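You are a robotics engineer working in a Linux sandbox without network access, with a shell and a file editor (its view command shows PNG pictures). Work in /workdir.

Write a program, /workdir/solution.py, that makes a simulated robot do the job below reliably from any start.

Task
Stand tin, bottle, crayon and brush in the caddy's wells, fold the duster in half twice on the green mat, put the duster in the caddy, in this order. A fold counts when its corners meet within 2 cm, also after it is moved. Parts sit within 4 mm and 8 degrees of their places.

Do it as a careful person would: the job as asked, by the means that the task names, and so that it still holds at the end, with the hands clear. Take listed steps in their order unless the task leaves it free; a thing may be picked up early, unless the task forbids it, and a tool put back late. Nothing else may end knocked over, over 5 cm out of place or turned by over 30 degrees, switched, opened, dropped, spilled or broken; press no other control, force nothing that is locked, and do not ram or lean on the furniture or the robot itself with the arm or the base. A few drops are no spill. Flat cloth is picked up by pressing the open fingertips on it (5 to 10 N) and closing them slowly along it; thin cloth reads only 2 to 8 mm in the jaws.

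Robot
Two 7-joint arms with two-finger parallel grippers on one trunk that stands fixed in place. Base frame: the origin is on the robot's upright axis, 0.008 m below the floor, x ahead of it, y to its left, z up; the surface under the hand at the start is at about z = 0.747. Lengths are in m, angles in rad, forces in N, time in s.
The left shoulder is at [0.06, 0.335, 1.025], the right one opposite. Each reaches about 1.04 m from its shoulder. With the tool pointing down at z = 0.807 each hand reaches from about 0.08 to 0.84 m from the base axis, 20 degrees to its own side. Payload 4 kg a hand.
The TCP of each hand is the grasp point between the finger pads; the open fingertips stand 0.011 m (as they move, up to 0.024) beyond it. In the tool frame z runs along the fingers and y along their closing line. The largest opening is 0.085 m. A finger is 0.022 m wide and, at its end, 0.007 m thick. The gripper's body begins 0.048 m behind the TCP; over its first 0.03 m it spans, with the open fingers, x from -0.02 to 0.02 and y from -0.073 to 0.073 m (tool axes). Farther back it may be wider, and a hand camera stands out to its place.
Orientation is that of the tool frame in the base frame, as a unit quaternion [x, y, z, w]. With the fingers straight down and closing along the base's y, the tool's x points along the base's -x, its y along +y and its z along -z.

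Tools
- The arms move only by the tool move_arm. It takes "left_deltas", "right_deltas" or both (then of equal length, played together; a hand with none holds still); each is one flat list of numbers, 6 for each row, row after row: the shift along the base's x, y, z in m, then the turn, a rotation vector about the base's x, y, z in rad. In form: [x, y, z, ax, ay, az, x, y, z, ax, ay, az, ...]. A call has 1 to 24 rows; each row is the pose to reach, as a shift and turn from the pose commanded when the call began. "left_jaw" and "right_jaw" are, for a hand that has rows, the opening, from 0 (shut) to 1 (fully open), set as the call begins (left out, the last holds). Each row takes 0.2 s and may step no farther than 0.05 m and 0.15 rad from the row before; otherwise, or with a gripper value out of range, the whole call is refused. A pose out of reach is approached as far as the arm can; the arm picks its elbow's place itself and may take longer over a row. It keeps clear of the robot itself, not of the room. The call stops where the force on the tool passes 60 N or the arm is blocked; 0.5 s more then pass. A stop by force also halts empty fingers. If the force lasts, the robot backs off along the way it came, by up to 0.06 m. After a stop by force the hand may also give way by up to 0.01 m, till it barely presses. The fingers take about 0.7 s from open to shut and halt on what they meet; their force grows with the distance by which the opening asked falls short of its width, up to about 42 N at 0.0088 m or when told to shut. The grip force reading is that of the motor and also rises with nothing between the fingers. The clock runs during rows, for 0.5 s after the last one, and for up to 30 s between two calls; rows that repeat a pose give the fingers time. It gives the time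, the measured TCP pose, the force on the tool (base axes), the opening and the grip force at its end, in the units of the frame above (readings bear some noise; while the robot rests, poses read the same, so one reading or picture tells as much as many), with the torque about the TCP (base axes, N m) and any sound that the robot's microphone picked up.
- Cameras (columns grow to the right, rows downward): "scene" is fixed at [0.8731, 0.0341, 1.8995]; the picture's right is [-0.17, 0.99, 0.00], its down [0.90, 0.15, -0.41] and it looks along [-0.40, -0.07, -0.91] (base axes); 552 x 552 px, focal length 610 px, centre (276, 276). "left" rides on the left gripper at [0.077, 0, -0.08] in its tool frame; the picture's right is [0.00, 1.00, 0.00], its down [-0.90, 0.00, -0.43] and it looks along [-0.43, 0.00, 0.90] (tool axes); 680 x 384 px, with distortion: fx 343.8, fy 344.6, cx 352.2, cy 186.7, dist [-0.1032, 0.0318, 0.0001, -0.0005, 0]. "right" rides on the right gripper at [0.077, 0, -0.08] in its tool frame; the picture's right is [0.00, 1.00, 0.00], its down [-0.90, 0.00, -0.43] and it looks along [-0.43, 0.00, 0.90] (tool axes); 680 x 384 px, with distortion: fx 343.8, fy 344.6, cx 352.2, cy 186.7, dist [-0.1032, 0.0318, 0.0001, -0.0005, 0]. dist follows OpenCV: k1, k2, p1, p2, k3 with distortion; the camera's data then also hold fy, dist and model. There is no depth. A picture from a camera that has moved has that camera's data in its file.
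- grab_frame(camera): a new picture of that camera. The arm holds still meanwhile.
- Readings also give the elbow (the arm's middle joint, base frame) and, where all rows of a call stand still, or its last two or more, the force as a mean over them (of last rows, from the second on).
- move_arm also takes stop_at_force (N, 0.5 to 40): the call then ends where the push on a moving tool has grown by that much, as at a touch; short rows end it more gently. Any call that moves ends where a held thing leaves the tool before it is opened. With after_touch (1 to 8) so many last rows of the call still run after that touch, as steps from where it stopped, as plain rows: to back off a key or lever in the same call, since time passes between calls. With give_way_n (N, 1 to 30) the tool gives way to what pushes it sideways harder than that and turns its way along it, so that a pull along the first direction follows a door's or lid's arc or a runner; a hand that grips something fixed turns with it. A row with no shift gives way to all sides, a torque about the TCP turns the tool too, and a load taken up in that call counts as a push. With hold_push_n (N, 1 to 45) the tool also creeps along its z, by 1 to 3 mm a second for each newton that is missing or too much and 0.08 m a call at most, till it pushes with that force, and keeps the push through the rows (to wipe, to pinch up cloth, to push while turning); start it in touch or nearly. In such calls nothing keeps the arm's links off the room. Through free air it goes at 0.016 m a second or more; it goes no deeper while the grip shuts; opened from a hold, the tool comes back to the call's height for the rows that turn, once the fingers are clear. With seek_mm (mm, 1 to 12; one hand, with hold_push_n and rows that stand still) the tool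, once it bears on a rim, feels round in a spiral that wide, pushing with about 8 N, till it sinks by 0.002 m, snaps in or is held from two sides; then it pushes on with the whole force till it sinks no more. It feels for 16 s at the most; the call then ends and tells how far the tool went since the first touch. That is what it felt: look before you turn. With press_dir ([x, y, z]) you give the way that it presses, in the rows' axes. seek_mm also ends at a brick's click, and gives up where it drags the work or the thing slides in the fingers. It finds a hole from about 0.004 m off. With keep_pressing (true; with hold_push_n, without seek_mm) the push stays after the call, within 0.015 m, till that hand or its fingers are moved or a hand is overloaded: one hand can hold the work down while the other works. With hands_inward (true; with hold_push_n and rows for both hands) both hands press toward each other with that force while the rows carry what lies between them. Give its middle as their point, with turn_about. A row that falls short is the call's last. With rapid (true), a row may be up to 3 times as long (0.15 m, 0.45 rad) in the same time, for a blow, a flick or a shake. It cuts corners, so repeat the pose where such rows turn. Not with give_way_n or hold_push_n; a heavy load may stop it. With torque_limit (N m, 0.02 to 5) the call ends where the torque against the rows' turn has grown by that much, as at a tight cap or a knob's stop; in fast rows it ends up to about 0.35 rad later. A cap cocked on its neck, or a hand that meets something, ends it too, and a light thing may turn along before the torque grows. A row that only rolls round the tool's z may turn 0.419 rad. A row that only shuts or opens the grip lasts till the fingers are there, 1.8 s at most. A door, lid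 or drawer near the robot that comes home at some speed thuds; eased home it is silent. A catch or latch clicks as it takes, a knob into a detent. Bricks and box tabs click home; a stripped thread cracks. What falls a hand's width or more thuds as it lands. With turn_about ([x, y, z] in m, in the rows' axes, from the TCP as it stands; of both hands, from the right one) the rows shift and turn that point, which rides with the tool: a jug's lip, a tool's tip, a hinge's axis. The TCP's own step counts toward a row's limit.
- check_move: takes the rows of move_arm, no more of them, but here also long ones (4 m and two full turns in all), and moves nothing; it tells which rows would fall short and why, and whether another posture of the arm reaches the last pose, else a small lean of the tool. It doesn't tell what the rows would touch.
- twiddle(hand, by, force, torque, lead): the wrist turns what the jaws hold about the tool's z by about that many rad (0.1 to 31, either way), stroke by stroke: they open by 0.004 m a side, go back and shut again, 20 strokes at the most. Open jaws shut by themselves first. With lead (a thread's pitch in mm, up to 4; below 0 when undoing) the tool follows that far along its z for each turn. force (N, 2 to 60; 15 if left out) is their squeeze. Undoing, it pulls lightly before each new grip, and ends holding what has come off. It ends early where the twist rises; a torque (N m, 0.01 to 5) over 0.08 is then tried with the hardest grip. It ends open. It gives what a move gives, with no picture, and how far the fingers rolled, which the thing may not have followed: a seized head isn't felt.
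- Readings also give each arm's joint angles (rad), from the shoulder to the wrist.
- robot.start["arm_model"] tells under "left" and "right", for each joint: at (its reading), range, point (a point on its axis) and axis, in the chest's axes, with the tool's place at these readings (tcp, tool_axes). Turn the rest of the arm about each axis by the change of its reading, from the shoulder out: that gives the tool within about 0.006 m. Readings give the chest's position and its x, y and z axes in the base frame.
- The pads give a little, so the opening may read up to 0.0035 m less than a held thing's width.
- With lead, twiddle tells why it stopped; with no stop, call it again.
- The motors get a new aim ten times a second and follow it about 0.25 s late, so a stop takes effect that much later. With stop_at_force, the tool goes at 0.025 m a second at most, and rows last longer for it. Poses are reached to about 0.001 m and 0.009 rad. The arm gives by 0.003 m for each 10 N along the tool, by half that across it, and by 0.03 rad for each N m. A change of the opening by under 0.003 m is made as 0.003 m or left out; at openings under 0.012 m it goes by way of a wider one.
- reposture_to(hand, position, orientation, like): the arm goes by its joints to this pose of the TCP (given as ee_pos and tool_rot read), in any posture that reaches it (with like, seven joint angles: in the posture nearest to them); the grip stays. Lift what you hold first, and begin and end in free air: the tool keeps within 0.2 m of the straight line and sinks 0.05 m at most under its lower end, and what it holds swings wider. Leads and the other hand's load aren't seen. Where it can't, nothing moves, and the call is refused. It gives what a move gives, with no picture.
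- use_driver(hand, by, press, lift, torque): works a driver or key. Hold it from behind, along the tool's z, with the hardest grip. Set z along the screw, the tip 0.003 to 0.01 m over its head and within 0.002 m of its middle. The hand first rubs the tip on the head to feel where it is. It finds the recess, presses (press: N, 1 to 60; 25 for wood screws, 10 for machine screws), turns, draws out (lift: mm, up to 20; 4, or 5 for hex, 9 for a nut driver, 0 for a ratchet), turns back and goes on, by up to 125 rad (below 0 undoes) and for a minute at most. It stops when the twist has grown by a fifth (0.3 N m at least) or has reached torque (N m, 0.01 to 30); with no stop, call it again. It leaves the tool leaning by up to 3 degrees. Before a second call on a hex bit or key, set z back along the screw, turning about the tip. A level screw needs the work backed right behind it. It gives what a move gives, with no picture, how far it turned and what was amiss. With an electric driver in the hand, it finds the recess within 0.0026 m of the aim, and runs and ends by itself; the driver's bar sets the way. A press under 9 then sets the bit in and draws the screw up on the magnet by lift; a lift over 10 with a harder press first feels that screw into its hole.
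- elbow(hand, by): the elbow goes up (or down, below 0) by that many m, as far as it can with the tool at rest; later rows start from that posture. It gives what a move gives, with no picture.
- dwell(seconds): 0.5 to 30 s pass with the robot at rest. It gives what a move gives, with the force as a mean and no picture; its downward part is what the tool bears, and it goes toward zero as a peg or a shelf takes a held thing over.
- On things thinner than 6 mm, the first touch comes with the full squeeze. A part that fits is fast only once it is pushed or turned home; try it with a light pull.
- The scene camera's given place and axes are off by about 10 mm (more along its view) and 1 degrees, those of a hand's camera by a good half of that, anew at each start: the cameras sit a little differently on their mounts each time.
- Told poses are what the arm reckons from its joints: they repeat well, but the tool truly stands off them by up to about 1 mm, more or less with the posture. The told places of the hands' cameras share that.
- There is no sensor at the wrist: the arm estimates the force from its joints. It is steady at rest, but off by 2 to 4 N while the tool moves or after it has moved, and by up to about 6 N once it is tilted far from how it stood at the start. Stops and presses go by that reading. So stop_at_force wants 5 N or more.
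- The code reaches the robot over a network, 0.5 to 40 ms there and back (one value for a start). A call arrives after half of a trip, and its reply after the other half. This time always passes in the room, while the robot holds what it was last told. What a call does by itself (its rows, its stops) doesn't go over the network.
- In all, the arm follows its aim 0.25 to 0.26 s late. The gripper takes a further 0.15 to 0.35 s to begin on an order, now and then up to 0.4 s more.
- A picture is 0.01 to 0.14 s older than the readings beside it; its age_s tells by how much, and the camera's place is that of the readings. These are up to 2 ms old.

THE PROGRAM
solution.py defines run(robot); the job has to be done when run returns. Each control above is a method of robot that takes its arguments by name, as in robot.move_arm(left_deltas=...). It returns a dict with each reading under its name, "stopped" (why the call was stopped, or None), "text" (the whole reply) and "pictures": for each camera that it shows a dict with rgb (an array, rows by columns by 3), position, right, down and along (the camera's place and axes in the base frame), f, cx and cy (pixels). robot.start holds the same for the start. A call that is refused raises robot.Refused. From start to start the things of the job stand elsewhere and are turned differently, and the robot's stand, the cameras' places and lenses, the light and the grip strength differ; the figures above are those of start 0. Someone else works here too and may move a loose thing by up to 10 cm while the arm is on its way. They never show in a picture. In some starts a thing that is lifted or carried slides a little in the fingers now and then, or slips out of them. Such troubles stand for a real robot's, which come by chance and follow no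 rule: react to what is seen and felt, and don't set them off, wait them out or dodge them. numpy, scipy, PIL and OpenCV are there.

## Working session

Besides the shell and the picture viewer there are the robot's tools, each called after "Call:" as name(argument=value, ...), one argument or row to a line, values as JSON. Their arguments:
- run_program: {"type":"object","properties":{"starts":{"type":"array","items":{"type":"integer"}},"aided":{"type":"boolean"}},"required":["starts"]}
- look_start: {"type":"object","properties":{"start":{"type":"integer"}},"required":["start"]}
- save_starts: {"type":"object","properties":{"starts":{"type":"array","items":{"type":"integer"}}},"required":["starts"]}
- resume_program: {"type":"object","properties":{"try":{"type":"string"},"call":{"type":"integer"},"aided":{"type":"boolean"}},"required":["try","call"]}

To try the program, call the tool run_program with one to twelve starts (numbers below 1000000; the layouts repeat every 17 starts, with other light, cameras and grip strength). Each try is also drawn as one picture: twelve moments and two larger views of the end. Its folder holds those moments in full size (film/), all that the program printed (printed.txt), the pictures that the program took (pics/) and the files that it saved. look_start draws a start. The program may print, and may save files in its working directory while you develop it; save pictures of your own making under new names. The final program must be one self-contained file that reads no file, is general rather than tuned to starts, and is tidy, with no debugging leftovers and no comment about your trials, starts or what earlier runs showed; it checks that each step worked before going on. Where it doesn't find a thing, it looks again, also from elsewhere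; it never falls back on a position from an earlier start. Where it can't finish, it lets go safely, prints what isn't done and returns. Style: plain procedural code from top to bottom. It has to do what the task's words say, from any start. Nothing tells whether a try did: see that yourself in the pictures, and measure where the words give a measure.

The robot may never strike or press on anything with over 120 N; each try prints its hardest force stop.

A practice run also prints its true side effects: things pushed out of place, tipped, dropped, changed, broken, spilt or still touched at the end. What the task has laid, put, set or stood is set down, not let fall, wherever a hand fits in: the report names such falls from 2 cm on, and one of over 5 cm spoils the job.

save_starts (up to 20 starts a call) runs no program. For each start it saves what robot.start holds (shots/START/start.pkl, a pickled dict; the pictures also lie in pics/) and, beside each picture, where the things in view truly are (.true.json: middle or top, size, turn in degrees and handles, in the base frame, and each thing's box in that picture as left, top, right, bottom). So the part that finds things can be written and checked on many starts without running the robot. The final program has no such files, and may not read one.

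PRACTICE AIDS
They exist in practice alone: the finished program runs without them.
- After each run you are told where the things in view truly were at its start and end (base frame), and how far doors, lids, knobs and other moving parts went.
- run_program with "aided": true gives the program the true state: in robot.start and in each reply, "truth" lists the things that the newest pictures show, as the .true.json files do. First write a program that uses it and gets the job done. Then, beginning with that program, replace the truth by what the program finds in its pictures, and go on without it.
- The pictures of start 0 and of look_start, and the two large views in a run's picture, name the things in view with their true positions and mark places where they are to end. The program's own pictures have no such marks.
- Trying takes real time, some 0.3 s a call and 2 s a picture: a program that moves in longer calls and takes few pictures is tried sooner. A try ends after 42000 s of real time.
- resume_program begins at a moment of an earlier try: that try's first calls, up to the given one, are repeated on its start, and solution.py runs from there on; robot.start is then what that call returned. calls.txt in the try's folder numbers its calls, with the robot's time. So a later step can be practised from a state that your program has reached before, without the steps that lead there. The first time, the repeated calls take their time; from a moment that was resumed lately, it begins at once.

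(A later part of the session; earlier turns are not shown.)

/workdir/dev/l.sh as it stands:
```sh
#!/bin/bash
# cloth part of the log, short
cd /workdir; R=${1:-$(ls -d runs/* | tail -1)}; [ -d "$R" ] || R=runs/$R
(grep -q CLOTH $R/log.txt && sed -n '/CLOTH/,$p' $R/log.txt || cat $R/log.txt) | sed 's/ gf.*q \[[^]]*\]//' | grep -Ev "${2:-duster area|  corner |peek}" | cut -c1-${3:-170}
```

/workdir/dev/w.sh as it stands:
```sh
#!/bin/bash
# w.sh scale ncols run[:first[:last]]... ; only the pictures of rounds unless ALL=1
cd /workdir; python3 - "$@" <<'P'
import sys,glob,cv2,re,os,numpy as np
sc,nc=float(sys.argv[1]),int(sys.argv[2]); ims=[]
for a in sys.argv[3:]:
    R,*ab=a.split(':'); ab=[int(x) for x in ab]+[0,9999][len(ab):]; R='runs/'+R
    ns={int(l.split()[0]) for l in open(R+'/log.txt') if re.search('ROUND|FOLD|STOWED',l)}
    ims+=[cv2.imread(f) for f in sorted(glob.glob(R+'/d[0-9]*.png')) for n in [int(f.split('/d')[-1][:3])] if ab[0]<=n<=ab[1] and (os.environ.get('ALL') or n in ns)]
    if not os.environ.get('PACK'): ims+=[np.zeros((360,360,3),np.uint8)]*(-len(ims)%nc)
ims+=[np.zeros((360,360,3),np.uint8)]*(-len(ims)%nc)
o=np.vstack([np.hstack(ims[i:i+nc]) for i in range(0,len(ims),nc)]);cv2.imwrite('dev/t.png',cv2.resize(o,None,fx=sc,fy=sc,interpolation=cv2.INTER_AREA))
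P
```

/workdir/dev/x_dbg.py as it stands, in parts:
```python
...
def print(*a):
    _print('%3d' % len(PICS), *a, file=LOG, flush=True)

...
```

Call:
run_program(
  starts=[119,120,121,122,123,124,125,126,127,131,132,133],
  aided=true,
)

```text
start 119: the program ran to its end; ended at 1016 s after 551 calls; force stops 0; side effects: none; picture: runs/105_start119/film.png
truly, at the start (base frame, m): caddy middle [0.52, -0.303, 0.76], turned -90.0 degrees; wax tin middle [0.63, -0.096, 0.762], turned 56.0 degrees; oil bottle middle [0.489, 0.094, 0.787], turned 161.0 degrees; filler crayon middle [0.357, -0.073, 0.78], turned -85.0 degrees; buffing brush middle [0.454, -0.053, 0.764], turned -118.0 degrees; duster middle [0.513, 0.213, 0.764], its own corners [[0.633, 0.247, 0.749], [0.535, 0.224, 0.748], [0.391, 0.116, 0.748], [0.512, 0.274, 0.748]], 25% lying open; green mat top [0.649, -0.023, 0.747], turned 89.0 degrees; caddy top [0.487, -0.303, 0.752], turned 90.0 degrees; short divider middle [0.572, -0.536, 0.763], turned -91.0 degrees; drawer pull middle [0.371, -0.562, 0.768], turned -91.0 degrees; long divider middle [0.445, -0.588, 0.763], turned -91.0 degrees; short divider middle [0.571, -0.578, 0.763], turned -91.0 degrees
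truly, at the end (base frame, m): caddy middle [0.52, -0.303, 0.76], turned -90.0 degrees; wax tin middle [0.634, -0.222, 0.774], turned 44.0 degrees; oil bottle middle [0.634, -0.285, 0.799], turned 163.0 degrees; filler crayon middle [0.635, -0.337, 0.792], turned 170.0 degrees; buffing brush middle [0.635, -0.391, 0.776], turned 180.0 degrees; duster middle [0.586, 0.131, 0.752], its own corners [[0.676, 0.097, 0.756], [0.661, 0.112, 0.761], [0.682, 0.084, 0.754], [0.682, 0.089, 0.762]], 26% lying open; green mat top [0.649, -0.023, 0.747], turned 89.0 degrees; caddy top [0.487, -0.303, 0.752], turned 90.0 degrees; drawer pull middle [0.371, -0.562, 0.768], turned -91.0 degrees; drawer pull middle [0.37, -0.622, 0.768], turned -91.0 degrees; long divider middle [0.445, -0.588, 0.763], turned -91.0 degrees; scrap tray middle [0.447, 0.472, 0.758], turned -91.0 degrees; drawer end middle [0.343, -0.831, 0.776], turned -91.0 degrees; drawer side middle [0.57, -0.621, 0.776], turned -91.0 degrees; short divider middle [0.571, -0.578, 0.763], turned -91.0 degrees; short divider middle [0.572, -0.536, 0.763], turned -91.0 degrees

start 120: the program ran to its end; ended at 1319 s after 571 calls; force stops 0; side effects: none; picture: runs/105_start120/film.png
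truly, at the start (base frame, m): caddy middle [0.531, -0.255, 0.75], turned -82.0 degrees; wax tin middle [0.651, -0.068, 0.751], turned 115.0 degrees; oil bottle middle [0.569, -0.01, 0.776], turned -135.0 degrees; filler crayon middle [0.477, 0.09, 0.77], turned -122.0 degrees; buffing brush middle [0.391, -0.058, 0.753], turned 42.0 degrees; duster middle [0.501, 0.246, 0.756], its own corners [[0.6, 0.312, 0.739], [0.522, 0.251, 0.737], [0.428, 0.105, 0.737], [0.507, 0.301, 0.739]], 25% lying open; green mat top [0.618, 0.039, 0.737], turned 96.0 degrees; caddy top [0.499, -0.259, 0.742], turned 98.0 degrees; short divider middle [0.608, -0.48, 0.752], turned -84.0 degrees; short divider middle [0.612, -0.522, 0.752], turned -84.0 degrees; drawer pull middle [0.412, -0.531, 0.757], turned -84.0 degrees; long divider middle [0.49, -0.548, 0.752], turned -84.0 degrees
truly, at the end (base frame, m): caddy middle [0.531, -0.255, 0.75], turned -82.0 degrees; wax tin middle [0.634, -0.16, 0.763], turned 91.0 degrees; oil bottle middle [0.643, -0.222, 0.788], turned -108.0 degrees; filler crayon middle [0.65, -0.274, 0.782], turned 143.0 degrees; buffing brush middle [0.657, -0.329, 0.765], turned 8.0 degrees; duster middle [0.629, 0.229, 0.745], its own corners [[0.533, 0.098, 0.737], [0.616, 0.171, 0.739], [0.75, 0.28, 0.737], [0.595, 0.204, 0.747]], 34% lying open; green mat top [0.618, 0.039, 0.737], turned 96.0 degrees; caddy top [0.499, -0.259, 0.742], turned 98.0 degrees; drawer pull middle [0.412, -0.531, 0.757], turned -84.0 degrees; drawer pull middle [0.419, -0.591, 0.757], turned -84.0 degrees; scrap tray middle [0.352, 0.503, 0.748], turned -84.0 degrees; long divider middle [0.49, -0.548, 0.752], turned -84.0 degrees; drawer end middle [0.42, -0.802, 0.765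], turned -84.0 degrees; drawer face middle [0.484, -0.795, 0.762], turned -84.0 degrees; drawer side middle [0.617, -0.565, 0.765], turned -84.0 degrees; short divider middle [0.612, -0.522, 0.752], turned -84.0 degrees

start 121: the program ran to its end; ended at 1352 s after 663 calls; force stops 0; side effects: none; picture: runs/105_start121/film.png
truly, at the start (base frame, m): caddy middle [0.625, -0.274, 0.751], turned -80.0 degrees; wax tin middle [0.49, -0.113, 0.753], turned 163.0 degrees; oil bottle middle [0.617, -0.023, 0.778], turned 168.0 degrees; filler crayon middle [0.589, -0.128, 0.771], turned 173.0 degrees; buffing brush middle [0.561, 0.058, 0.755], turned 101.0 degrees; duster middle [0.52, 0.252, 0.757], its own corners [[0.632, 0.278, 0.739], [0.528, 0.262, 0.739], [0.391, 0.161, 0.739], [0.537, 0.309, 0.741]], 26% lying open; green mat top [0.706, 0.009, 0.738], turned 99.0 degrees; caddy top [0.592, -0.28, 0.743], turned 100.0 degrees; scrap tray middle [0.42, 0.461, 0.749], turned -81.0 degrees; drawer pull middle [0.526, -0.569, 0.759], turned -81.0 degrees; short divider middle [0.719, -0.51, 0.754], turned -81.0 degrees; long divider middle [0.604, -0.583, 0.754], turned -81.0 degrees; short divider middle [0.725, -0.551, 0.754], turned -81.0 degrees; drawer pull middle [0.535, -0.629, 0.759], turned -81.0 degrees
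truly, at the end (base frame, m): caddy middle [0.625, -0.274, 0.751], turned -80.0 degrees; wax tin middle [0.725, -0.176, 0.765], turned 141.0 degrees; oil bottle middle [0.735, -0.238, 0.79], turned 86.0 degrees; filler crayon middle [0.744, -0.29, 0.783], turned 52.0 degrees; buffing brush middle [0.753, -0.344, 0.767], turned 10.0 degrees; duster middle [0.675, 0.125, 0.746], its own corners [[0.699, 0.352, 0.745], [0.674, 0.078, 0.748], [0.601, -0.079, 0.747], [0.699, 0.099, 0.739]], 35% lying open; green mat top [0.706, 0.009, 0.738], turned 99.0 degrees; caddy top [0.592, -0.28, 0.743], turned 100.0 degrees; cherry insert middle [0.474, 0.614, 0.776], turned -81.0 degrees; scrap tray middle [0.42, 0.461, 0.749], turned -81.0 degrees; drawer pull middle [0.526, -0.569, 0.759], turned -81.0 degrees; shelf unit middle [0.562, 0.62, 0.786], turned -81.0 degrees; drawer pull middle [0.535, -0.629, 0.759], turned -81.0 degrees; long divider middle [0.604, -0.583, 0.754], turned -81.0 degrees

start 122: the program ran to its end; ended at 887 s after 484 calls; force stops 0; side effects: none; picture: runs/105_start122/film.png
truly, at the start (base frame, m): caddy middle [0.572, -0.255, 0.754], turned -89.0 degrees; wax tin middle [0.335, -0.208, 0.755], turned 110.0 degrees; oil bottle middle [0.563, -0.01, 0.781], turned 88.0 degrees; filler crayon middle [0.345, -0.102, 0.774], turned 124.0 degrees; buffing brush middle [0.424, 0.009, 0.757], turned 34.0 degrees; duster middle [0.537, 0.18, 0.76], its own corners [[0.644, 0.217, 0.742], [0.554, 0.187, 0.742], [0.489, 0.108, 0.745], [0.551, 0.218, 0.751]], 20% lying open; green mat top [0.622, -0.061, 0.741], turned 88.0 degrees; caddy top [0.539, -0.256, 0.746], turned 91.0 degrees; short divider middle [0.543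, -0.573, 0.757], turned -92.0 degrees; drawer pull middle [0.342, -0.598, 0.762], turned -92.0 degrees; scrap tray middle [0.422, 0.435, 0.752], turned -92.0 degrees
truly, at the end (base frame, m): caddy middle [0.575, -0.257, 0.754], turned -88.0 degrees; wax tin middle [0.685, -0.172, 0.768], turned 5.0 degrees; oil bottle middle [0.688, -0.235, 0.793], turned 111.0 degrees; filler crayon middle [0.69, -0.286, 0.786], turned 141.0 degrees; buffing brush middle [0.694, -0.344, 0.769], turned -176.0 degrees; duster middle [0.554, -0.272, 0.75], its own corners [[0.629, -0.19, 0.747], [0.607, -0.197, 0.753], [0.626, -0.197, 0.752], [0.623, -0.187, 0.752]], 26% lying open; green mat top [0.622, -0.061, 0.741], turned 88.0 degrees; caddy top [0.542, -0.258, 0.746], turned 92.0 degrees; drawer pull middle [0.342, -0.598, 0.762], turned -92.0 degrees; drawer pull middle [0.34, -0.658, 0.762], turned -92.0 degrees; long divider middle [0.416, -0.625, 0.757], turned -92.0 degrees; scrap tray middle [0.422, 0.435, 0.752], turned -92.0 degrees; short divider middle [0.543, -0.573, 0.757], turned -92.0 degrees; drawer side middle [0.54, -0.658, 0.769], turned -92.0 degrees; short divider middle [0.542, -0.615, 0.757], turned -92.0 degrees; drawer side middle [0.539, -0.703, 0.769], turned -92.0 degrees

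start 123: the program ran to its end; ended at 1330 s after 620 calls; force stops 2, the hardest at 69 N; side effects: none; picture: runs/105_start123/film.png
truly, at the start (base frame, m): caddy middle [0.743, -0.21, 0.745], turned 94.0 degrees; wax tin middle [0.628, -0.019, 0.746], turned -160.0 degrees; oil bottle middle [0.593, 0.092, 0.771], turned 9.0 degrees; filler crayon middle [0.527, -0.165, 0.765], turned 31.0 degrees; buffing brush middle [0.426, 0.028, 0.748], turned 114.0 degrees; duster middle [0.47, 0.297, 0.751], its own corners [[0.595, 0.311, 0.735], [0.495, 0.295, 0.732], [0.363, 0.205, 0.732], [0.486, 0.342, 0.732]], 25% lying open; green mat top [0.686, 0.054, 0.732], turned 102.0 degrees; caddy top [0.776, -0.208, 0.737], turned -86.0 degrees; drawer pull middle [0.538, -0.534, 0.753], turned -78.0 degrees; scrap tray middle [0.374, 0.489, 0.743], turned -78.0 degrees; short divider middle [0.728, -0.463, 0.747], turned -78.0 degrees; long divider middle [0.617, -0.543, 0.747], turned -78.0 degrees; drawer pull middle [0.551, -0.593, 0.753], turned -78.0 degrees
truly, at the end (base frame, m): caddy middle [0.743, -0.21, 0.745], turned 94.0 degrees; wax tin middle [0.634, -0.296, 0.758], turned -169.0 degrees; oil bottle middle [0.631, -0.235, 0.783], turned 14.0 degrees; filler crayon middle [0.627, -0.183, 0.777], turned 78.0 degrees; buffing brush middle [0.623, -0.128, 0.76], turned -176.0 degrees; duster middle [0.532, 0.142, 0.733], its own corners [[0.647, 0.331, 0.732], [0.344, 0.256, 0.736], [0.415, -0.047, 0.732], [0.721, 0.027, 0.734]], 98% lying open; green mat top [0.686, 0.054, 0.732], turned 102.0 degrees; caddy top [0.776, -0.208, 0.737], turned -86.0 degrees; cherry insert middle [0.273, 0.614, 0.769], turned -78.0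 degrees; cherry insert middle [0.322, 0.624, 0.769], turned -78.0 degrees; cherry insert middle [0.371, 0.635, 0.769], turned -78.0 degrees; cherry insert middle [0.42, 0.645, 0.769], turned -78.0 degrees; scrap tray middle [0.374, 0.489, 0.743], turned -78.0 degrees; shelf unit middle [0.508, 0.655, 0.78], turned -78.0 degrees; drawer pull middle [0.538, -0.534, 0.753], turned -78.0 degrees; drawer pull middle [0.551, -0.593, 0.753], turned -78.0 degrees

start 124: the program ran to its end; ended at 1113 s after 673 calls; force stops 0; side effects: none; picture: runs/105_start124/film.png
truly, at the start (base frame, m): caddy middle [0.691, -0.337, 0.746], turned -108.0 degrees; wax tin middle [0.711, -0.089, 0.748], turned 138.0 degrees; oil bottle middle [0.523, -0.134, 0.773], turned 33.0 degrees; filler crayon middle [0.466, -0.216, 0.766], turned 11.0 degrees; buffing brush middle [0.465, -0.054, 0.75], turned -159.0 degrees; duster middle [0.574, 0.148, 0.751], its own corners [[0.695, 0.167, 0.737], [0.602, 0.155, 0.734], [0.468, 0.046, 0.734], [0.599, 0.199, 0.734]], 25% lying open; green mat top [0.73, -0.123, 0.733], turned 88.0 degrees; caddy top [0.659, -0.327, 0.738], turned 72.0 degrees; short divider middle [0.645, -0.635, 0.749], turned -92.0 degrees; drawer pull middle [0.444, -0.657, 0.754], turned -92.0 degrees; long divider middle [0.518, -0.685, 0.749], turned -92.0 degrees; short divider middle [0.643, -0.677, 0.749], turned -92.0 degrees; drawer side middle [0.642, -0.72, 0.761], turned -92.0 degrees; drawer pull middle [0.442, -0.717, 0.754], turned -92.0 degrees; scrap tray middle [0.535, 0.375, 0.744], turned -92.0 degrees; drawer side middle [0.64, -0.765, 0.761], turned -92.0 degrees
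truly, at the end (base frame, m): caddy middle [0.732, -0.364, 0.746], turned -109.0 degrees; wax tin middle [0.867, -0.327, 0.76], turned 91.0 degrees; oil bottle middle [0.846, -0.386, 0.785], turned 76.0 degrees; filler crayon middle [0.83, -0.434, 0.778], turned -35.0 degrees; buffing brush middle [0.81, -0.488, 0.762], turned -19.0 degrees; duster middle [0.69, 0.127, 0.737], its own corners [[0.567, 0.308, 0.736], [0.854, 0.224, 0.734], [0.828, -0.028, 0.735], [0.532, 0.01, 0.734]], 86% lying open; green mat top [0.73, -0.123, 0.733], turned 88.0 degrees; caddy top [0.701, -0.353, 0.738], turned 71.0 degrees; drawer pull middle [0.444, -0.657, 0.754], turned -92.0 degrees; drawer pull middle [0.442, -0.717, 0.754], turned -92.0 degrees; long divider middle [0.518, -0.685, 0.749], turned -92.0 degrees; cherry insert middle [0.618, 0.515, 0.77], turned -92.0 degrees; scrap tray middle [0.535, 0.375, 0.744], turned -92.0 degrees

start 125: the program ran to its end; ended at 1427 s after 621 calls; force stops 0; side effects: none; picture: runs/105_start125/film.png
truly, at the start (base frame, m): caddy middle [0.56, -0.394, 0.748], turned -94.0 degrees; wax tin middle [0.687, -0.182, 0.75], turned 175.0 degrees; oil bottle middle [0.567, -0.223, 0.775], turned -139.0 degrees; filler crayon middle [0.671, -0.086, 0.768], turned -92.0 degrees; buffing brush middle [0.472, -0.117, 0.752], turned -67.0 degrees; duster middle [0.602, 0.102, 0.756], its own corners [[0.708, 0.139, 0.738], [0.63, 0.099, 0.736], [0.484, 0.03, 0.736], [0.631, 0.168, 0.736]], 24% lying open; green mat top [0.725, -0.087, 0.735], turned 87.0 degrees; caddy top [0.527, -0.392, 0.74], turned 86.0 degrees; drawer pull middle [0.436, -0.62, 0.756], turned -93.0 degrees; long divider middle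 [0.51, -0.648, 0.751], turned -93.0 degrees; short divider middle [0.637, -0.599, 0.751], turned -93.0 degrees; drawer pull middle [0.433, -0.68, 0.756], turned -93.0 degrees; short divider middle [0.635, -0.641, 0.751], turned -93.0 degrees; drawer side middle [0.633, -0.684, 0.763], turned -93.0 degrees
truly, at the end (base frame, m): caddy middle [0.56, -0.394, 0.748], turned -94.0 degrees; wax tin middle [0.679, -0.322, 0.762], turned 158.0 degrees; oil bottle middle [0.675, -0.384, 0.787], turned -109.0 degrees; filler crayon middle [0.671, -0.436, 0.78], turned -170.0 degrees; buffing brush middle [0.668, -0.492, 0.764], turned 177.0 degrees; duster middle [0.731, 0.166, 0.747], its own corners [[0.714, 0.146, 0.751], [0.846, 0.25, 0.737], [0.642, 0.201, 0.739], [0.573, 0.129, 0.736]], 36% lying open; green mat top [0.725, -0.087, 0.735], turned 87.0 degrees; caddy top [0.527, -0.392, 0.74], turned 86.0 degrees; drawer pull middle [0.436, -0.62, 0.756], turned -93.0 degrees; drawer pull middle [0.433, -0.68, 0.756], turned -93.0 degrees; cherry insert middle [0.515, 0.556, 0.773], turned -93.0 degrees; long divider middle [0.51, -0.648, 0.751], turned -93.0 degrees; scrap tray middle [0.532, 0.412, 0.746], turned -93.0 degrees

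start 126: the program ran to its end; ended at 1323 s after 606 calls; force stops 0; side effects: none; picture: runs/105_start126/film.png
truly, at the start (base frame, m): caddy middle [0.574, -0.454, 0.751], turned -110.0 degrees; wax tin middle [0.596, -0.234, 0.753], turned -120.0 degrees; oil bottle middle [0.516, -0.048, 0.778], turned 117.0 degrees; filler crayon middle [0.448, -0.14, 0.771], turned -85.0 degrees; buffing brush middle [0.693, -0.225, 0.755], turned -62.0 degrees; duster middle [0.603, 0.074, 0.757], its own corners [[0.723, 0.096, 0.739], [0.628, 0.071, 0.739], [0.505, -0.026, 0.739], [0.583, 0.154, 0.739]], 25% lying open; green mat top [0.654, -0.172, 0.738], turned 77.0 degrees; caddy top [0.543, -0.442, 0.743], turned 70.0 degrees; short divider middle [0.478, -0.66, 0.754], turned -103.0 degrees; short divider middle [0.469, -0.701, 0.754], turned -103.0 degrees; drawer side middle [0.459, -0.743, 0.766], turned -103.0 degrees; long divider middle [0.344, -0.687, 0.754], turned -103.0 degrees
truly, at the end (base frame, m): caddy middle [0.574, -0.454, 0.751], turned -110.0 degrees; wax tin middle [0.708, -0.418, 0.765], turned -136.0 degrees; oil bottle middle [0.687, -0.477, 0.79], turned 115.0 degrees; filler crayon middle [0.67, -0.526, 0.783], turned -79.0 degrees; buffing brush middle [0.65, -0.577, 0.767], turned 160.0 degrees; duster middle [0.704, 0.098, 0.745], its own corners [[0.609, 0.094, 0.745], [0.792, 0.21, 0.751], [0.634, 0.087, 0.739], [0.562, -0.016, 0.757]], 47% lying open; green mat top [0.654, -0.172, 0.738], turned 77.0 degrees; caddy top [0.543, -0.443, 0.743], turned 70.0 degrees; drawer pull middle [0.276, -0.646, 0.759], turned -103.0 degrees; drawer pull middle [0.263, -0.705, 0.759], turned -103.0 degrees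; long divider middle [0.344, -0.687, 0.754], turned -103.0 degrees; short divider middle [0.478, -0.66, 0.754], turned -103.0 degrees; short divider middle [0.469, -0.701, 0.754], turned -103.0 degrees; drawer side middle [0.459, -0.743, 0.766], turned -103.0 degrees; drawer side middle [0.449, -0.787, 0.766], turned -103.0 degrees

start 127: the program ran to its end; ended at 888 s after 465 calls; force stops 0; side effects: none; picture: runs/105_start127/film.png
truly, at the start (base frame, m): caddy middle [0.536, -0.235, 0.749], turned -89.0 degrees; wax tin middle [0.401, -0.064, 0.75], turned -117.0 degrees; oil bottle middle [0.626, -0.057, 0.775], turned -116.0 degrees; filler crayon middle [0.646, 0.095, 0.769], turned -62.0 degrees; buffing brush middle [0.727, -0.075, 0.752], turned 85.0 degrees; duster middle [0.57, 0.242, 0.755], its own corners [[0.655, 0.319, 0.737], [0.579, 0.268, 0.736], [0.515, 0.105, 0.736], [0.53, 0.306, 0.736]], 26% lying open; green mat top [0.682, 0.086, 0.736], turned 93.0 degrees; caddy top [0.503, -0.235, 0.741], turned 91.0 degrees; short divider middle [0.641, -0.431, 0.751], turned -87.0 degrees; drawer pull middle [0.442, -0.47, 0.757], turned -87.0 degrees; long divider middle [0.518, -0.492, 0.751], turned -87.0 degrees; short divider middle [0.643, -0.473, 0.751], turned -87.0 degrees; drawer side middle [0.645, -0.516, 0.764], turned -87.0 degrees; drawer pull middle [0.445, -0.53, 0.757], turned -87.0 degrees
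truly, at the end (base frame, m): caddy middle [0.538, -0.236, 0.749], turned -88.0 degrees; wax tin middle [0.649, -0.151, 0.762], turned -148.0 degrees; oil bottle middle [0.652, -0.213, 0.787], turned -89.0 degrees; filler crayon middle [0.654, -0.265, 0.781], turned -43.0 degrees; buffing brush middle [0.658, -0.324, 0.764], turned -178.0 degrees; duster middle [0.508, -0.235, 0.744], its own corners [[0.588, -0.157, 0.743], [0.561, -0.154, 0.741], [0.563, -0.151, 0.747], [0.585, -0.159, 0.742]], 27% lying open; green mat top [0.682, 0.086, 0.736], turned 93.0 degrees; caddy top [0.505, -0.237, 0.741], turned 92.0 degrees; cherry insert middle [0.366, 0.705, 0.773], turned -87.0 degrees; drawer pull middle [0.445, -0.53, 0.757], turned -87.0 degrees; cherry insert middle [0.416, 0.708, 0.773], turned -87.0 degrees; drawer pull middle [0.442, -0.47, 0.757], turned -87.0 degrees; scrap tray middle [0.445, 0.566, 0.747], turned -87.0 degrees; drawer end middle [0.434, -0.741, 0.764], turned -87.0 degrees; long divider middle [0.518, -0.492, 0.751], turned -87.0 degrees; drawer face middle [0.498, -0.738, 0.761], turned -87.0 degrees

start 131: the program ran to its end; ended at 540 s after 321 calls; force stops 0; side effects: none; picture: runs/105_start131/film.png
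truly, at the start (base frame, m): caddy middle [0.495, -0.105, 0.744], turned -176.0 degrees; wax tin middle [0.352, 0.119, 0.745], turned 85.0 degrees; oil bottle middle [0.624, 0.196, 0.771], turned 50.0 degrees; filler crayon middle [0.407, 0.155, 0.764], turned 40.0 degrees; buffing brush middle [0.576, 0.114, 0.747], turned -164.0 degrees; duster middle [0.473, 0.398, 0.753], its own corners [[0.573, 0.458, 0.732], [0.492, 0.406, 0.732], [0.38, 0.27, 0.732], [0.473, 0.454, 0.732]], 27% lying open; green mat top [0.607, 0.163, 0.731], turned 98.0 degrees; caddy top [0.493, -0.072, 0.736], turned 4.0 degrees; scrap tray middle [0.323, 0.616, 0.742], turned -82.0 degrees; shelf unit middle [0.466, 0.773, 0.779], turned -82.0 degrees; cherry insert middle [0.378, 0.768, 0.768], turned -82.0 degrees
truly, at the end (base frame, m): caddy middle [0.495, -0.105, 0.744], turned -176.0 degrees; wax tin middle [0.584, -0.212, 0.758], turned 32.0 degrees; oil bottle middle [0.523, -0.217, 0.783], turned -5.0 degrees; filler crayon middle [0.47, -0.221, 0.776], turned -4.0 degrees; buffing brush middle [0.415, -0.226, 0.759], turned 95.0 degrees; duster middle [0.497, -0.092, 0.739], its own corners [[0.581, -0.162, 0.737], [0.575, -0.15, 0.742], [0.568, -0.166, 0.74], [0.581, -0.159, 0.738]], 26% lying open; green mat top [0.607, 0.163, 0.731], turned 98.0 degrees; caddy top [0.493, -0.072, 0.736], turned 4.0 degrees; scrap tray middle [0.323, 0.616, 0.742], turned -82.0 degrees; drawer pull middle [0.434, -0.475, 0.752], turned -82.0 degrees; cherry insert middle [0.279, 0.754, 0.768], turned -82.0 degrees; cherry insert middle [0.23, 0.746, 0.768], turned -82.0 degrees; drawer end middle [0.444, -0.686, 0.759], turned -82.0 degrees; drawer pull middle [0.425, -0.415, 0.752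], turned -82.0 degrees; long divider middle [0.503, -0.429, 0.747], turned -82.0 degrees

start 132: the program ran to its end; ended at 1335 s after 628 calls; force stops 0; side effects: none; picture: runs/105_start132/film.png
truly, at the start (base frame, m): caddy middle [0.512, -0.404, 0.748], turned 75.0 degrees; wax tin middle [0.469, -0.027, 0.75], turned 107.0 degrees; oil bottle middle [0.656, -0.132, 0.775], turned 0.0 degrees; filler crayon middle [0.644, -0.203, 0.768], turned -68.0 degrees; buffing brush middle [0.393, -0.205, 0.752], turned 74.0 degrees; duster middle [0.546, 0.145, 0.757], its own corners [[0.671, 0.151, 0.739], [0.571, 0.143, 0.736], [0.419, 0.109, 0.736], [0.585, 0.189, 0.742]], 24% lying open; green mat top [0.669, -0.101, 0.736], turned 90.0 degrees; caddy top [0.544, -0.413, 0.74], turned -105.0 degrees; drawer pull middle [0.399, -0.644, 0.756], turned -90.0 degrees; short divider middle [0.6, -0.615, 0.751], turned -90.0 degrees
truly, at the end (base frame, m): caddy middle [0.512, -0.404, 0.748], turned 75.0 degrees; wax tin middle [0.381, -0.451, 0.762], turned -39.0 degrees; oil bottle middle [0.397, -0.392, 0.787], turned 1.0 degrees; filler crayon middle [0.412, -0.34, 0.78], turned -35.0 degrees; buffing brush middle [0.426, -0.288, 0.764], turned 165.0 degrees; duster middle [0.616, 0.101, 0.739], its own corners [[0.459, -0.054, 0.736], [0.77, -0.032, 0.736], [0.754, 0.257, 0.752], [0.495, 0.229, 0.755]], 89% lying open; green mat top [0.669, -0.101, 0.736], turned 90.0 degrees; caddy top [0.544, -0.413, 0.74], turned -105.0 degrees; drawer pull middle [0.399, -0.644, 0.756], turned -90.0 degrees; drawer pull middle [0.399, -0.704, 0.756], turned -90.0 degrees; long divider middle [0.474, -0.669, 0.751], turned -90.0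 degrees; scrap tray middle [0.458, 0.391, 0.746], turned -90.0 degrees; short divider middle [0.6, -0.615, 0.751], turned -90.0 degrees; short divider middle [0.599, -0.657, 0.751], turned -90.0 degrees; drawer side middle [0.599, -0.7, 0.764], turned -90.0 degrees

start 133: the program ran to its end; ended at 1442 s after 618 calls; force stops 0; side effects: none; picture: runs/105_start133/film.png
truly, at the start (base frame, m): caddy middle [0.692, -0.29, 0.755], turned -11.0 degrees; wax tin middle [0.488, -0.149, 0.756], turned -149.0 degrees; oil bottle middle [0.649, -0.07, 0.781], turned -156.0 degrees; filler crayon middle [0.474, 0.109, 0.775], turned 91.0 degrees; buffing brush middle [0.451, 0.057, 0.758], turned -105.0 degrees; duster middle [0.573, 0.192, 0.761], its own corners [[0.699, 0.209, 0.743], [0.6, 0.187, 0.742], [0.451, 0.108, 0.742], [0.581, 0.237, 0.78]], 19% lying open; green mat top [0.655, 0.008, 0.742], turned 87.0 degrees; caddy top [0.686, -0.322, 0.747], turned 169.0 degrees; short divider middle [0.561, -0.503, 0.757], turned -93.0 degrees; drawer pull middle [0.359, -0.522, 0.763], turned -93.0 degrees; long divider middle [0.433, -0.551, 0.757], turned -93.0 degrees; short divider middle [0.558, -0.545, 0.757], turned -93.0 degrees; scrap tray middle [0.468, 0.509, 0.753], turned -93.0 degrees; drawer side middle [0.556, -0.588, 0.77], turned -93.0 degrees; drawer pull middle [0.356, -0.581, 0.763], turned -93.0 degrees; drawer side middle [0.553, -0.633, 0.77], turned -93.0 degrees
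truly, at the end (base frame, m): caddy middle [0.692, -0.29, 0.755], turned -11.0 degrees; wax tin middle [0.634, -0.163, 0.768], turned -158.0 degrees; oil bottle middle [0.697, -0.175, 0.793], turned -164.0 degrees; filler crayon middle [0.747, -0.185, 0.787], turned 33.0 degrees; buffing brush middle [0.803, -0.195, 0.77], turned -101.0 degrees; duster middle [0.611, 0.132, 0.748], its own corners [[0.681, 0.339, 0.748], [0.475, 0.132, 0.763], [0.667, -0.082, 0.746], [0.519, 0.127, 0.752]], 54% lying open; green mat top [0.655, 0.008, 0.742], turned 87.0 degrees; caddy top [0.686, -0.322, 0.747], turned 169.0 degrees; drawer pull middle [0.356, -0.581, 0.763], turned -93.0 degrees; drawer pull middle [0.359, -0.522, 0.763], turned -93.0 degrees; cherry insert middle [0.403, 0.656, 0.779], turned -93.0 degrees; long divider middle [0.433, -0.551, 0.757], turned -93.0 degrees; cherry insert middle [0.453, 0.653, 0.779], turned -93.0 degrees; cherry insert middle [0.503, 0.65, 0.779], turned -93.0 degrees; scrap tray middle [0.468, 0.509, 0.753], turned -93.0 degrees; drawer end middle [0.323, -0.79, 0.77], turned -93.0 degrees
```

```bash
cd /workdir; cat > dev/s.py <<'P'
import sys,glob,re
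for R in sorted(glob.glob('/workdir/runs/%s*'%sys.argv[1])):
    o=[];v=''
    for l in open(R+'/log.txt'):
        if ' V {' in l: v=l.split('V ')[1].strip()
        elif 'CLOTH' in l: o=[]
        elif 'ROUND' in l: o.append(' '+re.search(r'area (\S+)',l).group(1).replace('0.','').replace('1.0','10'))
        elif 'by hem' in l: o.append('O' if 'over' in l else 'H')
        elif 'kite' in l: m=re.search(r'kite \[\[ *(\d+)',l); o.append('K'+(m.group(1)[:2] if m else '-'))
        elif 'fetch' in l: o.append('F')
        elif 'ACT' in l: o.append(l.split('ACT')[1].split()[0])
        elif 'pinched' in l and ', 0.0)' in l: o.append('x')
        elif 'left the tool' in l: o.append('!')
        elif '!stop' in l and o: o.append('#')
        elif '!short' in l and o and o[-1]!='~': o.append('~')
        elif 'FOLD1' in l or 'FOLD2' in l or 'STOWED' in l: o.append('\n       %s:%s %s'%(l.split()[0],l.split()[1],(re.findall(r'\[[^]]*\]',l)[0]+str(re.findall(r'gaps \[[^]]*\]',l)))))
        elif 'REDO' in l: o.append(' REDO\n     ')
        elif 'CYCLE' in l: o.append(' <%d>\n   '%l.count('True'))
        elif 'Stopped' in l or 'Error' in l: o.append(' '+l.strip()[:50])
    print(R[14:],v,''.join(o))
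P
python3 dev/s.py 105
```

```text
105_start119 {'press': True}  22K-K37 42H 29K39 65H 90H 89H 89H 94
       56:FOLD1 [0.168 0.32 ]['gaps [305, 266, 15, 93, 311, 264]']
       70:FOLD2 [0.242 0.118]['gaps [232, 150, 13, 89, 239, 143]'] REDO
      18K39 51H 83H 93 96 98
       85:FOLD1 [0.162 0.325]['gaps [10, 9, 311, 310, 315, 307]']## REDO
      92 Stopped: the duster would not stay folded
105_start120 {'press': False}  23K40 54H 29K37 27K- 30! 21K- 29F 38K-K-K- 38K40 47!xK- 23K-K-K- 35K-K- 21K-K- 26H 28K-K-K- 28K-K- 99 Stopped: the duster would not lie flat
105_start121 {'press': True}  23K-K-K37 35K40 43H!!x 70Hx 74H~ 74H##~ 74K40 60Hx 87 90 94H 27K- 28K-K-K34 45H~ 45H 41F!x 24K37 42H!!x 43K-K-K38 91 Stopped: the duster would not lie flat
105_start122 {'press': False}  17K36 64Hx!! 27!xK-K-K- 37xK36 57H 87H!x 89 99 100
       60:FOLD1 [0.164 0.329]['gaps [316, 314, 6, 13, 320, 310]']
       74:FOLD2 [0.165 0.159]['gaps [17, 5, 15, 11, 8, 12]']
       84:STOWED [0.155 0.164]['gaps [23, 10, 19, 8, 9, 18]']
105_start123 {'press': False}  22K-K-K- 29Hx 42H~###### 42H~ 41K-K-K- 37K-K-K- 28K-K-K- 26F 25K-K-K- 40K38 56K37 70H!! 93Hx 86H 88Hx 89H 91 98 106 Stopped: the duster would not lie flat
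105_start124 {'press': False}  22K38 46H 68Hx 60H 87H~ 87H~ 87H~ 86H~ 87H~ 87H~ 86H~ 87H~ 87H~ 87H~ 86H~ 86H~ 87H~ 86H~ 87H~ 87H~ 87H~ 87H~ 86H~ 87H~ 87H~ 87H~ 86H~ 87H~ 87H~ 86H~ 87H~ 87H~ 87H~ 87H~ 87H~ 87H~ 87H~ 87H~ 87H~ 86H~ 126 Stopped: the duster would not lie flat~
105_start125 {'press': True}  22xxK- 24K-K-K- 33K-K-K- 27K32 56K-K-K- 45H~ 45K-K-K- 29H 37!xK-K-K- 49K36 46H##~ 46K-K-K- 39H 41H!!x 75K-K-K- 101 Stopped: the duster would not lie flat
105_start126 {'press': True}  23K-K38 51H 71H 77Hx 78H 78xK39 44xK- 24K- 29F 29K-K-K34 44H 63H~ 63xK-K-K- 53xK-K-K- 37K-K-K- 85 Stopped: the duster would not lie flat
105_start127 {'press': True}  25K38 28K- 26K-K37 30K-K-K- 49Hx 59H 93 99 100
       64:FOLD1 [0.163 0.326]['gaps [308, 315, 19, 3, 318, 305]']
       78:FOLD2 [0.166 0.162]['gaps [18, 16, 6, 2, 18, 16]']
       88:STOWED [0.161 0.169]['gaps [27, 23, 6, 3, 26, 24]']
105_start131 {'press': False}  24K38 58H!!x 93 99
       46:FOLD1 [0.162 0.324]['gaps [317, 312, 5, 5, 318, 311]']
       60:FOLD2 [0.162 0.159]['gaps [9, 9, 13, 5, 6, 5]']
       70:STOWED [0.166 0.157]['gaps [14, 14, 17, 3, 13, 11]']
105_start132 {'press': True}  22K38 64H 92H 97Hx 97
       60:FOLD1 [0.163 0.323]['gaps [310, 310, 8, 5, 315, 305]']~ REDO
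     ~ 25K- 20K- 29K-K-K- 36K35 35!xK- 36K-K-K- 28K-K-K- 37K-K-K- 31H~ 109 Stopped: the duster would not lie flat
105_start133 {'press': False}  16K38 31H 47Hx!x 42K-K-K- 44K-K-K- 35K-K-K- 27K-K-K- 30F 40H!!x 44K-K-K- 37H 39!xK- 35K- 30K-K- 27F 26K-K-K39 102 Stopped: the duster would not lie flat
```

```bash
cd /workdir; dev/l.sh 105_start120 "  corner |peek" 200 | sed 's/duster area//' | head -75; ALL=1 dev/w.sh 0.55 8 105_start120:0:75
```

```text
 36 CLOTH [0.53  0.12  0.118]
 38    0.0229 [0.501, 0.246, 0.756] [[0.6, 0.312, 0.739], [0.522, 0.251, 0.737], [0.428, 0.105, 0.737], [0.507, 0.301, 0.739]] 0.25
 38 ROUND 0 183.5 area 0.23 0010 h [30 12  1  7] depth [67 43  4 16] [114 270 139 264] [290 301] True 
 38    pinched 34 {'left': ([0.426, 0.137], 0.002)}
 39    0.0200 [0.601, 0.154, 0.747] [[0.496, -0.018, 0.743], [0.572, 0.154, 0.738], [0.747, 0.326, 0.76], [0.572, 0.187, 0.737]] 0.35
 39    kite [[401, 318, 74, 68]]
 39    pinched 34 {'right': ([0.535, 0.035], 0.002)}
 41    0.0537 [0.621, 0.13, 0.741] [[0.698, -0.059, 0.738], [0.463, 0.113, 0.737], [0.647, 0.356, 0.759], [0.535, 0.076, 0.737]] 0.54
 41 ROUND 1 263.0 area 0.54 0110 h [25  0  3  0] depth [ 4 12 18 92] [321 306 294 167] [417 343] True 
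 41    by hem
 41    pinched 34 {'left': ([0.641, 0.304], 0.002), 'right': ([0.493, 0.117], 0.0016)}
 43    0.0288 [0.509, 0.109, 0.75] [[0.68, 0.147, 0.74], [0.559, 0.139, 0.755], [0.333, 0.133, 0.74], [0.598, 0.129, 0.739]] 0.33
 43 ROUND 2 302.3 area 0.29 1000 h [15 17 15 12] depth [27 30 53  6] [341  73 311 138] [319 362] True 
 43    pinched 34 {'left': ([0.65, 0.147], 0.0036)}
 44    0.0224 [0.595, 0.174, 0.744] [[0.745, 0.322, 0.749], [0.559, 0.193, 0.737], [0.485, 0.041, 0.754], [0.62, 0.137, 0.737]] 0.48
 44    kite [[378, 308, 158, 146]]
 44    pinched 34 {'right': ([0.539, 0.06], 0.0016)}
 46    0.0267 [0.514, 0.083, 0.749] [[0.699, 0.153, 0.737], [0.493, 0.141, 0.74], [0.35, 0.147, 0.737], [0.507, 0.052, 0.738]] 0.31
 46 ROUND 3 378.0 area 0.27 0010 h [ 8 18 10 18] depth [ 5  8 63 70] [112 371 185 276] [314 389] True 
 46    pinched 34 {'left': ([0.454, 0.018], 0.0024)}
 47    0.0068 [0.634, 0.222, 0.751] [[0.526, 0.17, 0.738], [0.563, 0.082, 0.742], [0.668, 0.202, 0.738], [0.683, 0.266, 0.737]] 0.31
 47    kite []
 49    0.0303 [0.634, 0.221, 0.752] [[0.526, 0.17, 0.737], [0.563, 0.082, 0.743], [0.668, 0.201, 0.737], [0.688, 0.264, 0.737]] 0.32
 51    0.0295 [0.634, 0.221, 0.752] [[0.526, 0.17, 0.737], [0.563, 0.082, 0.743], [0.668, 0.201, 0.737], [0.688, 0.264, 0.737]] 0.32
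 51 ROUND 4 435.8 area 0.30 0110 h [20 31  6 10] depth [26 31  5 68] [132 277 123 290] [322 299] True 
 51    pinched 34 {'left': ([0.566, 0.114], 0.0016)}
 51   !stop 464.0 left [0.4352, -0.0052, 1.2286] F [1.8, -0.7, -0.1] w 0.0 ['stopped in row 7 (left hand): the held thing left the tool; the commanded pose is now the measured one']
 53    0.0205 [0.423, -0.009, 0.749] [[0.486, -0.023, 0.747], [0.495, -0.009, 0.739], [0.448, -0.007, 0.737], [0.352, -0.002, 0.744]] 0.23
 55    0.0204 [0.423, -0.009, 0.749] [[0.486, -0.023, 0.747], [0.495, -0.009, 0.739], [0.448, -0.007, 0.737], [0.352, -0.002, 0.744]] 0.23
 55 ROUND 5 469.7 area 0.21 1001 h [10  0 10  6] depth [29 41 34 18] [151 148 143 163] [211 217] True 
 55    pinched 34 {'left': ([0.397, 0.055], 0.0016)}
 56    0.0061 [0.629, 0.217, 0.749] [[0.545, 0.123, 0.737], [0.489, 0.138, 0.737], [0.621, 0.17, 0.737], [0.638, 0.225, 0.737]] 0.3
 56    kite []
 58    0.0283 [0.628, 0.217, 0.749] [[0.545, 0.122, 0.737], [0.489, 0.137, 0.737], [0.62, 0.17, 0.737], [0.638, 0.225, 0.737]] 0.3
 58 ROUND 6 524.3 area 0.29 0011 h [15 27  1 11] depth [ 9 72 22 43] [170 262 127 211] [299 254] True 
 58    fetch left
 58    pinched 34 {'left': ([0.615, 0.202], 0.002)}
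 60    0.0372 [0.571, 0.191, 0.747] [[0.425, 0.16, 0.737], [0.579, 0.172, 0.744], [0.6, 0.137, 0.738], [0.481, 0.11, 0.737]] 0.39
 60 ROUND 7 564.7 area 0.38 0000 h [22 10 11 19] depth [25 45 41 43] [174 268 172 266] [319 318] True 
 60    pinched 34 {'left': ([0.483, 0.122], 0.002)}
 61    0.0115 [0.597, 0.189, 0.749] [[0.681, 0.3, 0.738], [0.514, 0.079, 0.749], [0.497, 0.072, 0.748], [0.62, 0.193, 0.755]] 0.3
 61    kite []
 62    0.0111 [0.621, 0.181, 0.75] [[0.683, 0.28, 0.739], [0.541, 0.071, 0.747], [0.524, 0.066, 0.746], [0.651, 0.174, 0.762]] 0.3
 62    kite []
 63    0.0123 [0.64, 0.19, 0.746] [[0.685, 0.309, 0.744], [0.631, 0.124, 0.737], [0.461, 0.108, 0.748], [0.641, 0.23, 0.737]] 0.4
 63    kite []
 65    0.0376 [0.641, 0.19, 0.746] [[0.686, 0.311, 0.741], [0.631, 0.125, 0.737], [0.461, 0.108, 0.747], [0.64, 0.23, 0.737]] 0.4
 65 ROUND 8 669.9 area 0.38 0000 h [ 0  8  8 12] depth [26  7 76 56] [126 361 166 349] [381 385] True 
 65    pinched 34 {'left': ([0.489, 0.121], 0.002)}
 66    0.0227 [0.598, 0.158, 0.745] [[0.503, -0.028, 0.737], [0.594, 0.122, 0.739], [0.747, 0.322, 0.758], [0.57, 0.153, 0.744]] 0.39
 66    kite [[405, 238, 32, 152]]
 66    pinched 34 {'right': ([0.501, 0.052], 0.002)}
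 68    0.0462 [0.61, 0.137, 0.742] [[0.719, 0.019, 0.737], [0.504, 0.084, 0.738], [0.646, 0.362, 0.747], [0.512, 0.117, 0.76]] 0.48
 68 ROUND 9 744.1 area 0.47 0001 h [15  8  1 20] depth [ 1 79 96  4] [382 220 313 206] [431 380] True 
 68   !stop 761.5 left [0.5142, 0.1149, 0.7749] F [1.9, 1.3, -0.6] w 0.0 ['stopped in row 3 (left hand): the held thing left the tool; the commanded pose is now the measured one']
 68    pinched 34 {'left': ([0.516, 0.113], 0.0)}
 68    pinched 40 {'left': ([0.516, 0.113], 0.002)}
 69    0.0007 [0.662, 0.242, 0.752] [[0.631, 0.253, 0.742], [0.743, 0.32, 0.763], [0.643, 0.08, 0.747], [0.735, 0.311, 0.747]] 0.23
 69    kite []
 71    0.0234 [0.662, 0.241, 0.752] [[0.629, 0.253, 0.742], [0.754, 0.322, 0.757], [0.644, 0.08, 0.747], [0.757, 0.298, 0.753]] 0.25
 73    0.0228 [0.662, 0.241, 0.752] [[0.629, 0.253, 0.742], [0.754, 0.322, 0.757], [0.644, 0.08, 0.747], [0.757, 0.298, 0.753]] 0.25
 73 ROUND 10 813.9 area 0.23 0000 h [21  5 11  5] depth [67 83  3  9] [141 266 142 264] [300 301] True 
 73    pinched 34 {'left': ([0.636, 0.115], 0.0024)}
 74    0.0133 [0.603, 0.173, 0.748] [[0.584, 0.042, 0.737], [0.578, 0.199, 0.737], [0.748, 0.331, 0.763], [0.555, 0.158, 0.746]] 0.33
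 74    kite []
 75    0.0122 [0.605, 0.199, 0.749] [[0.566, 0.019, 0.745], [0.601, 0.173, 0.737], [0.748, 0.28, 0.764], [0.557, 0.169, 0.744]] 0.31
 75    kite []
 76    0.0155 [0.598, 0.176, 0.747] [[0.59, 0.036, 0.737], [0.599, 0.178, 0.737], [0.762, 0.307, 0.762], [0.569, 0.158, 0.746]] 0.37
 76    kite []
 78    0.0346 [0.598, 0.176, 0.746] [[0.59, 0.036, 0.737], [0.599, 0.178, 0.737], [0.763, 0.305, 0.748], [0.569, 0.159, 0.746]] 0.37
 78 ROUND 11 920.7 area 0.35 0000 h [ 7 -1 19 -1] depth [77 54 15  2] [136 360 143 359] [385 386] True 
 78    pinched 34 {'left': ([0.556, 0.047], 0.0036)}
 79    0.0114 [0.628, 0.196, 0.746] [[0.714, 0.34, 0.742], [0.653, 0.155, 0.737], [0.432, 0.147, 0.739], [0.624, 0.151, 0.745]] 0.34
 79    kite []
 80    0.0028 [0.64, 0.247, 0.751] [[0.766, 0.302, 0.737], [0.625, 0.237, 0.737], [0.566, 0.1, 0.741], [0.591, 0.239, 0.746]] 0.24
```

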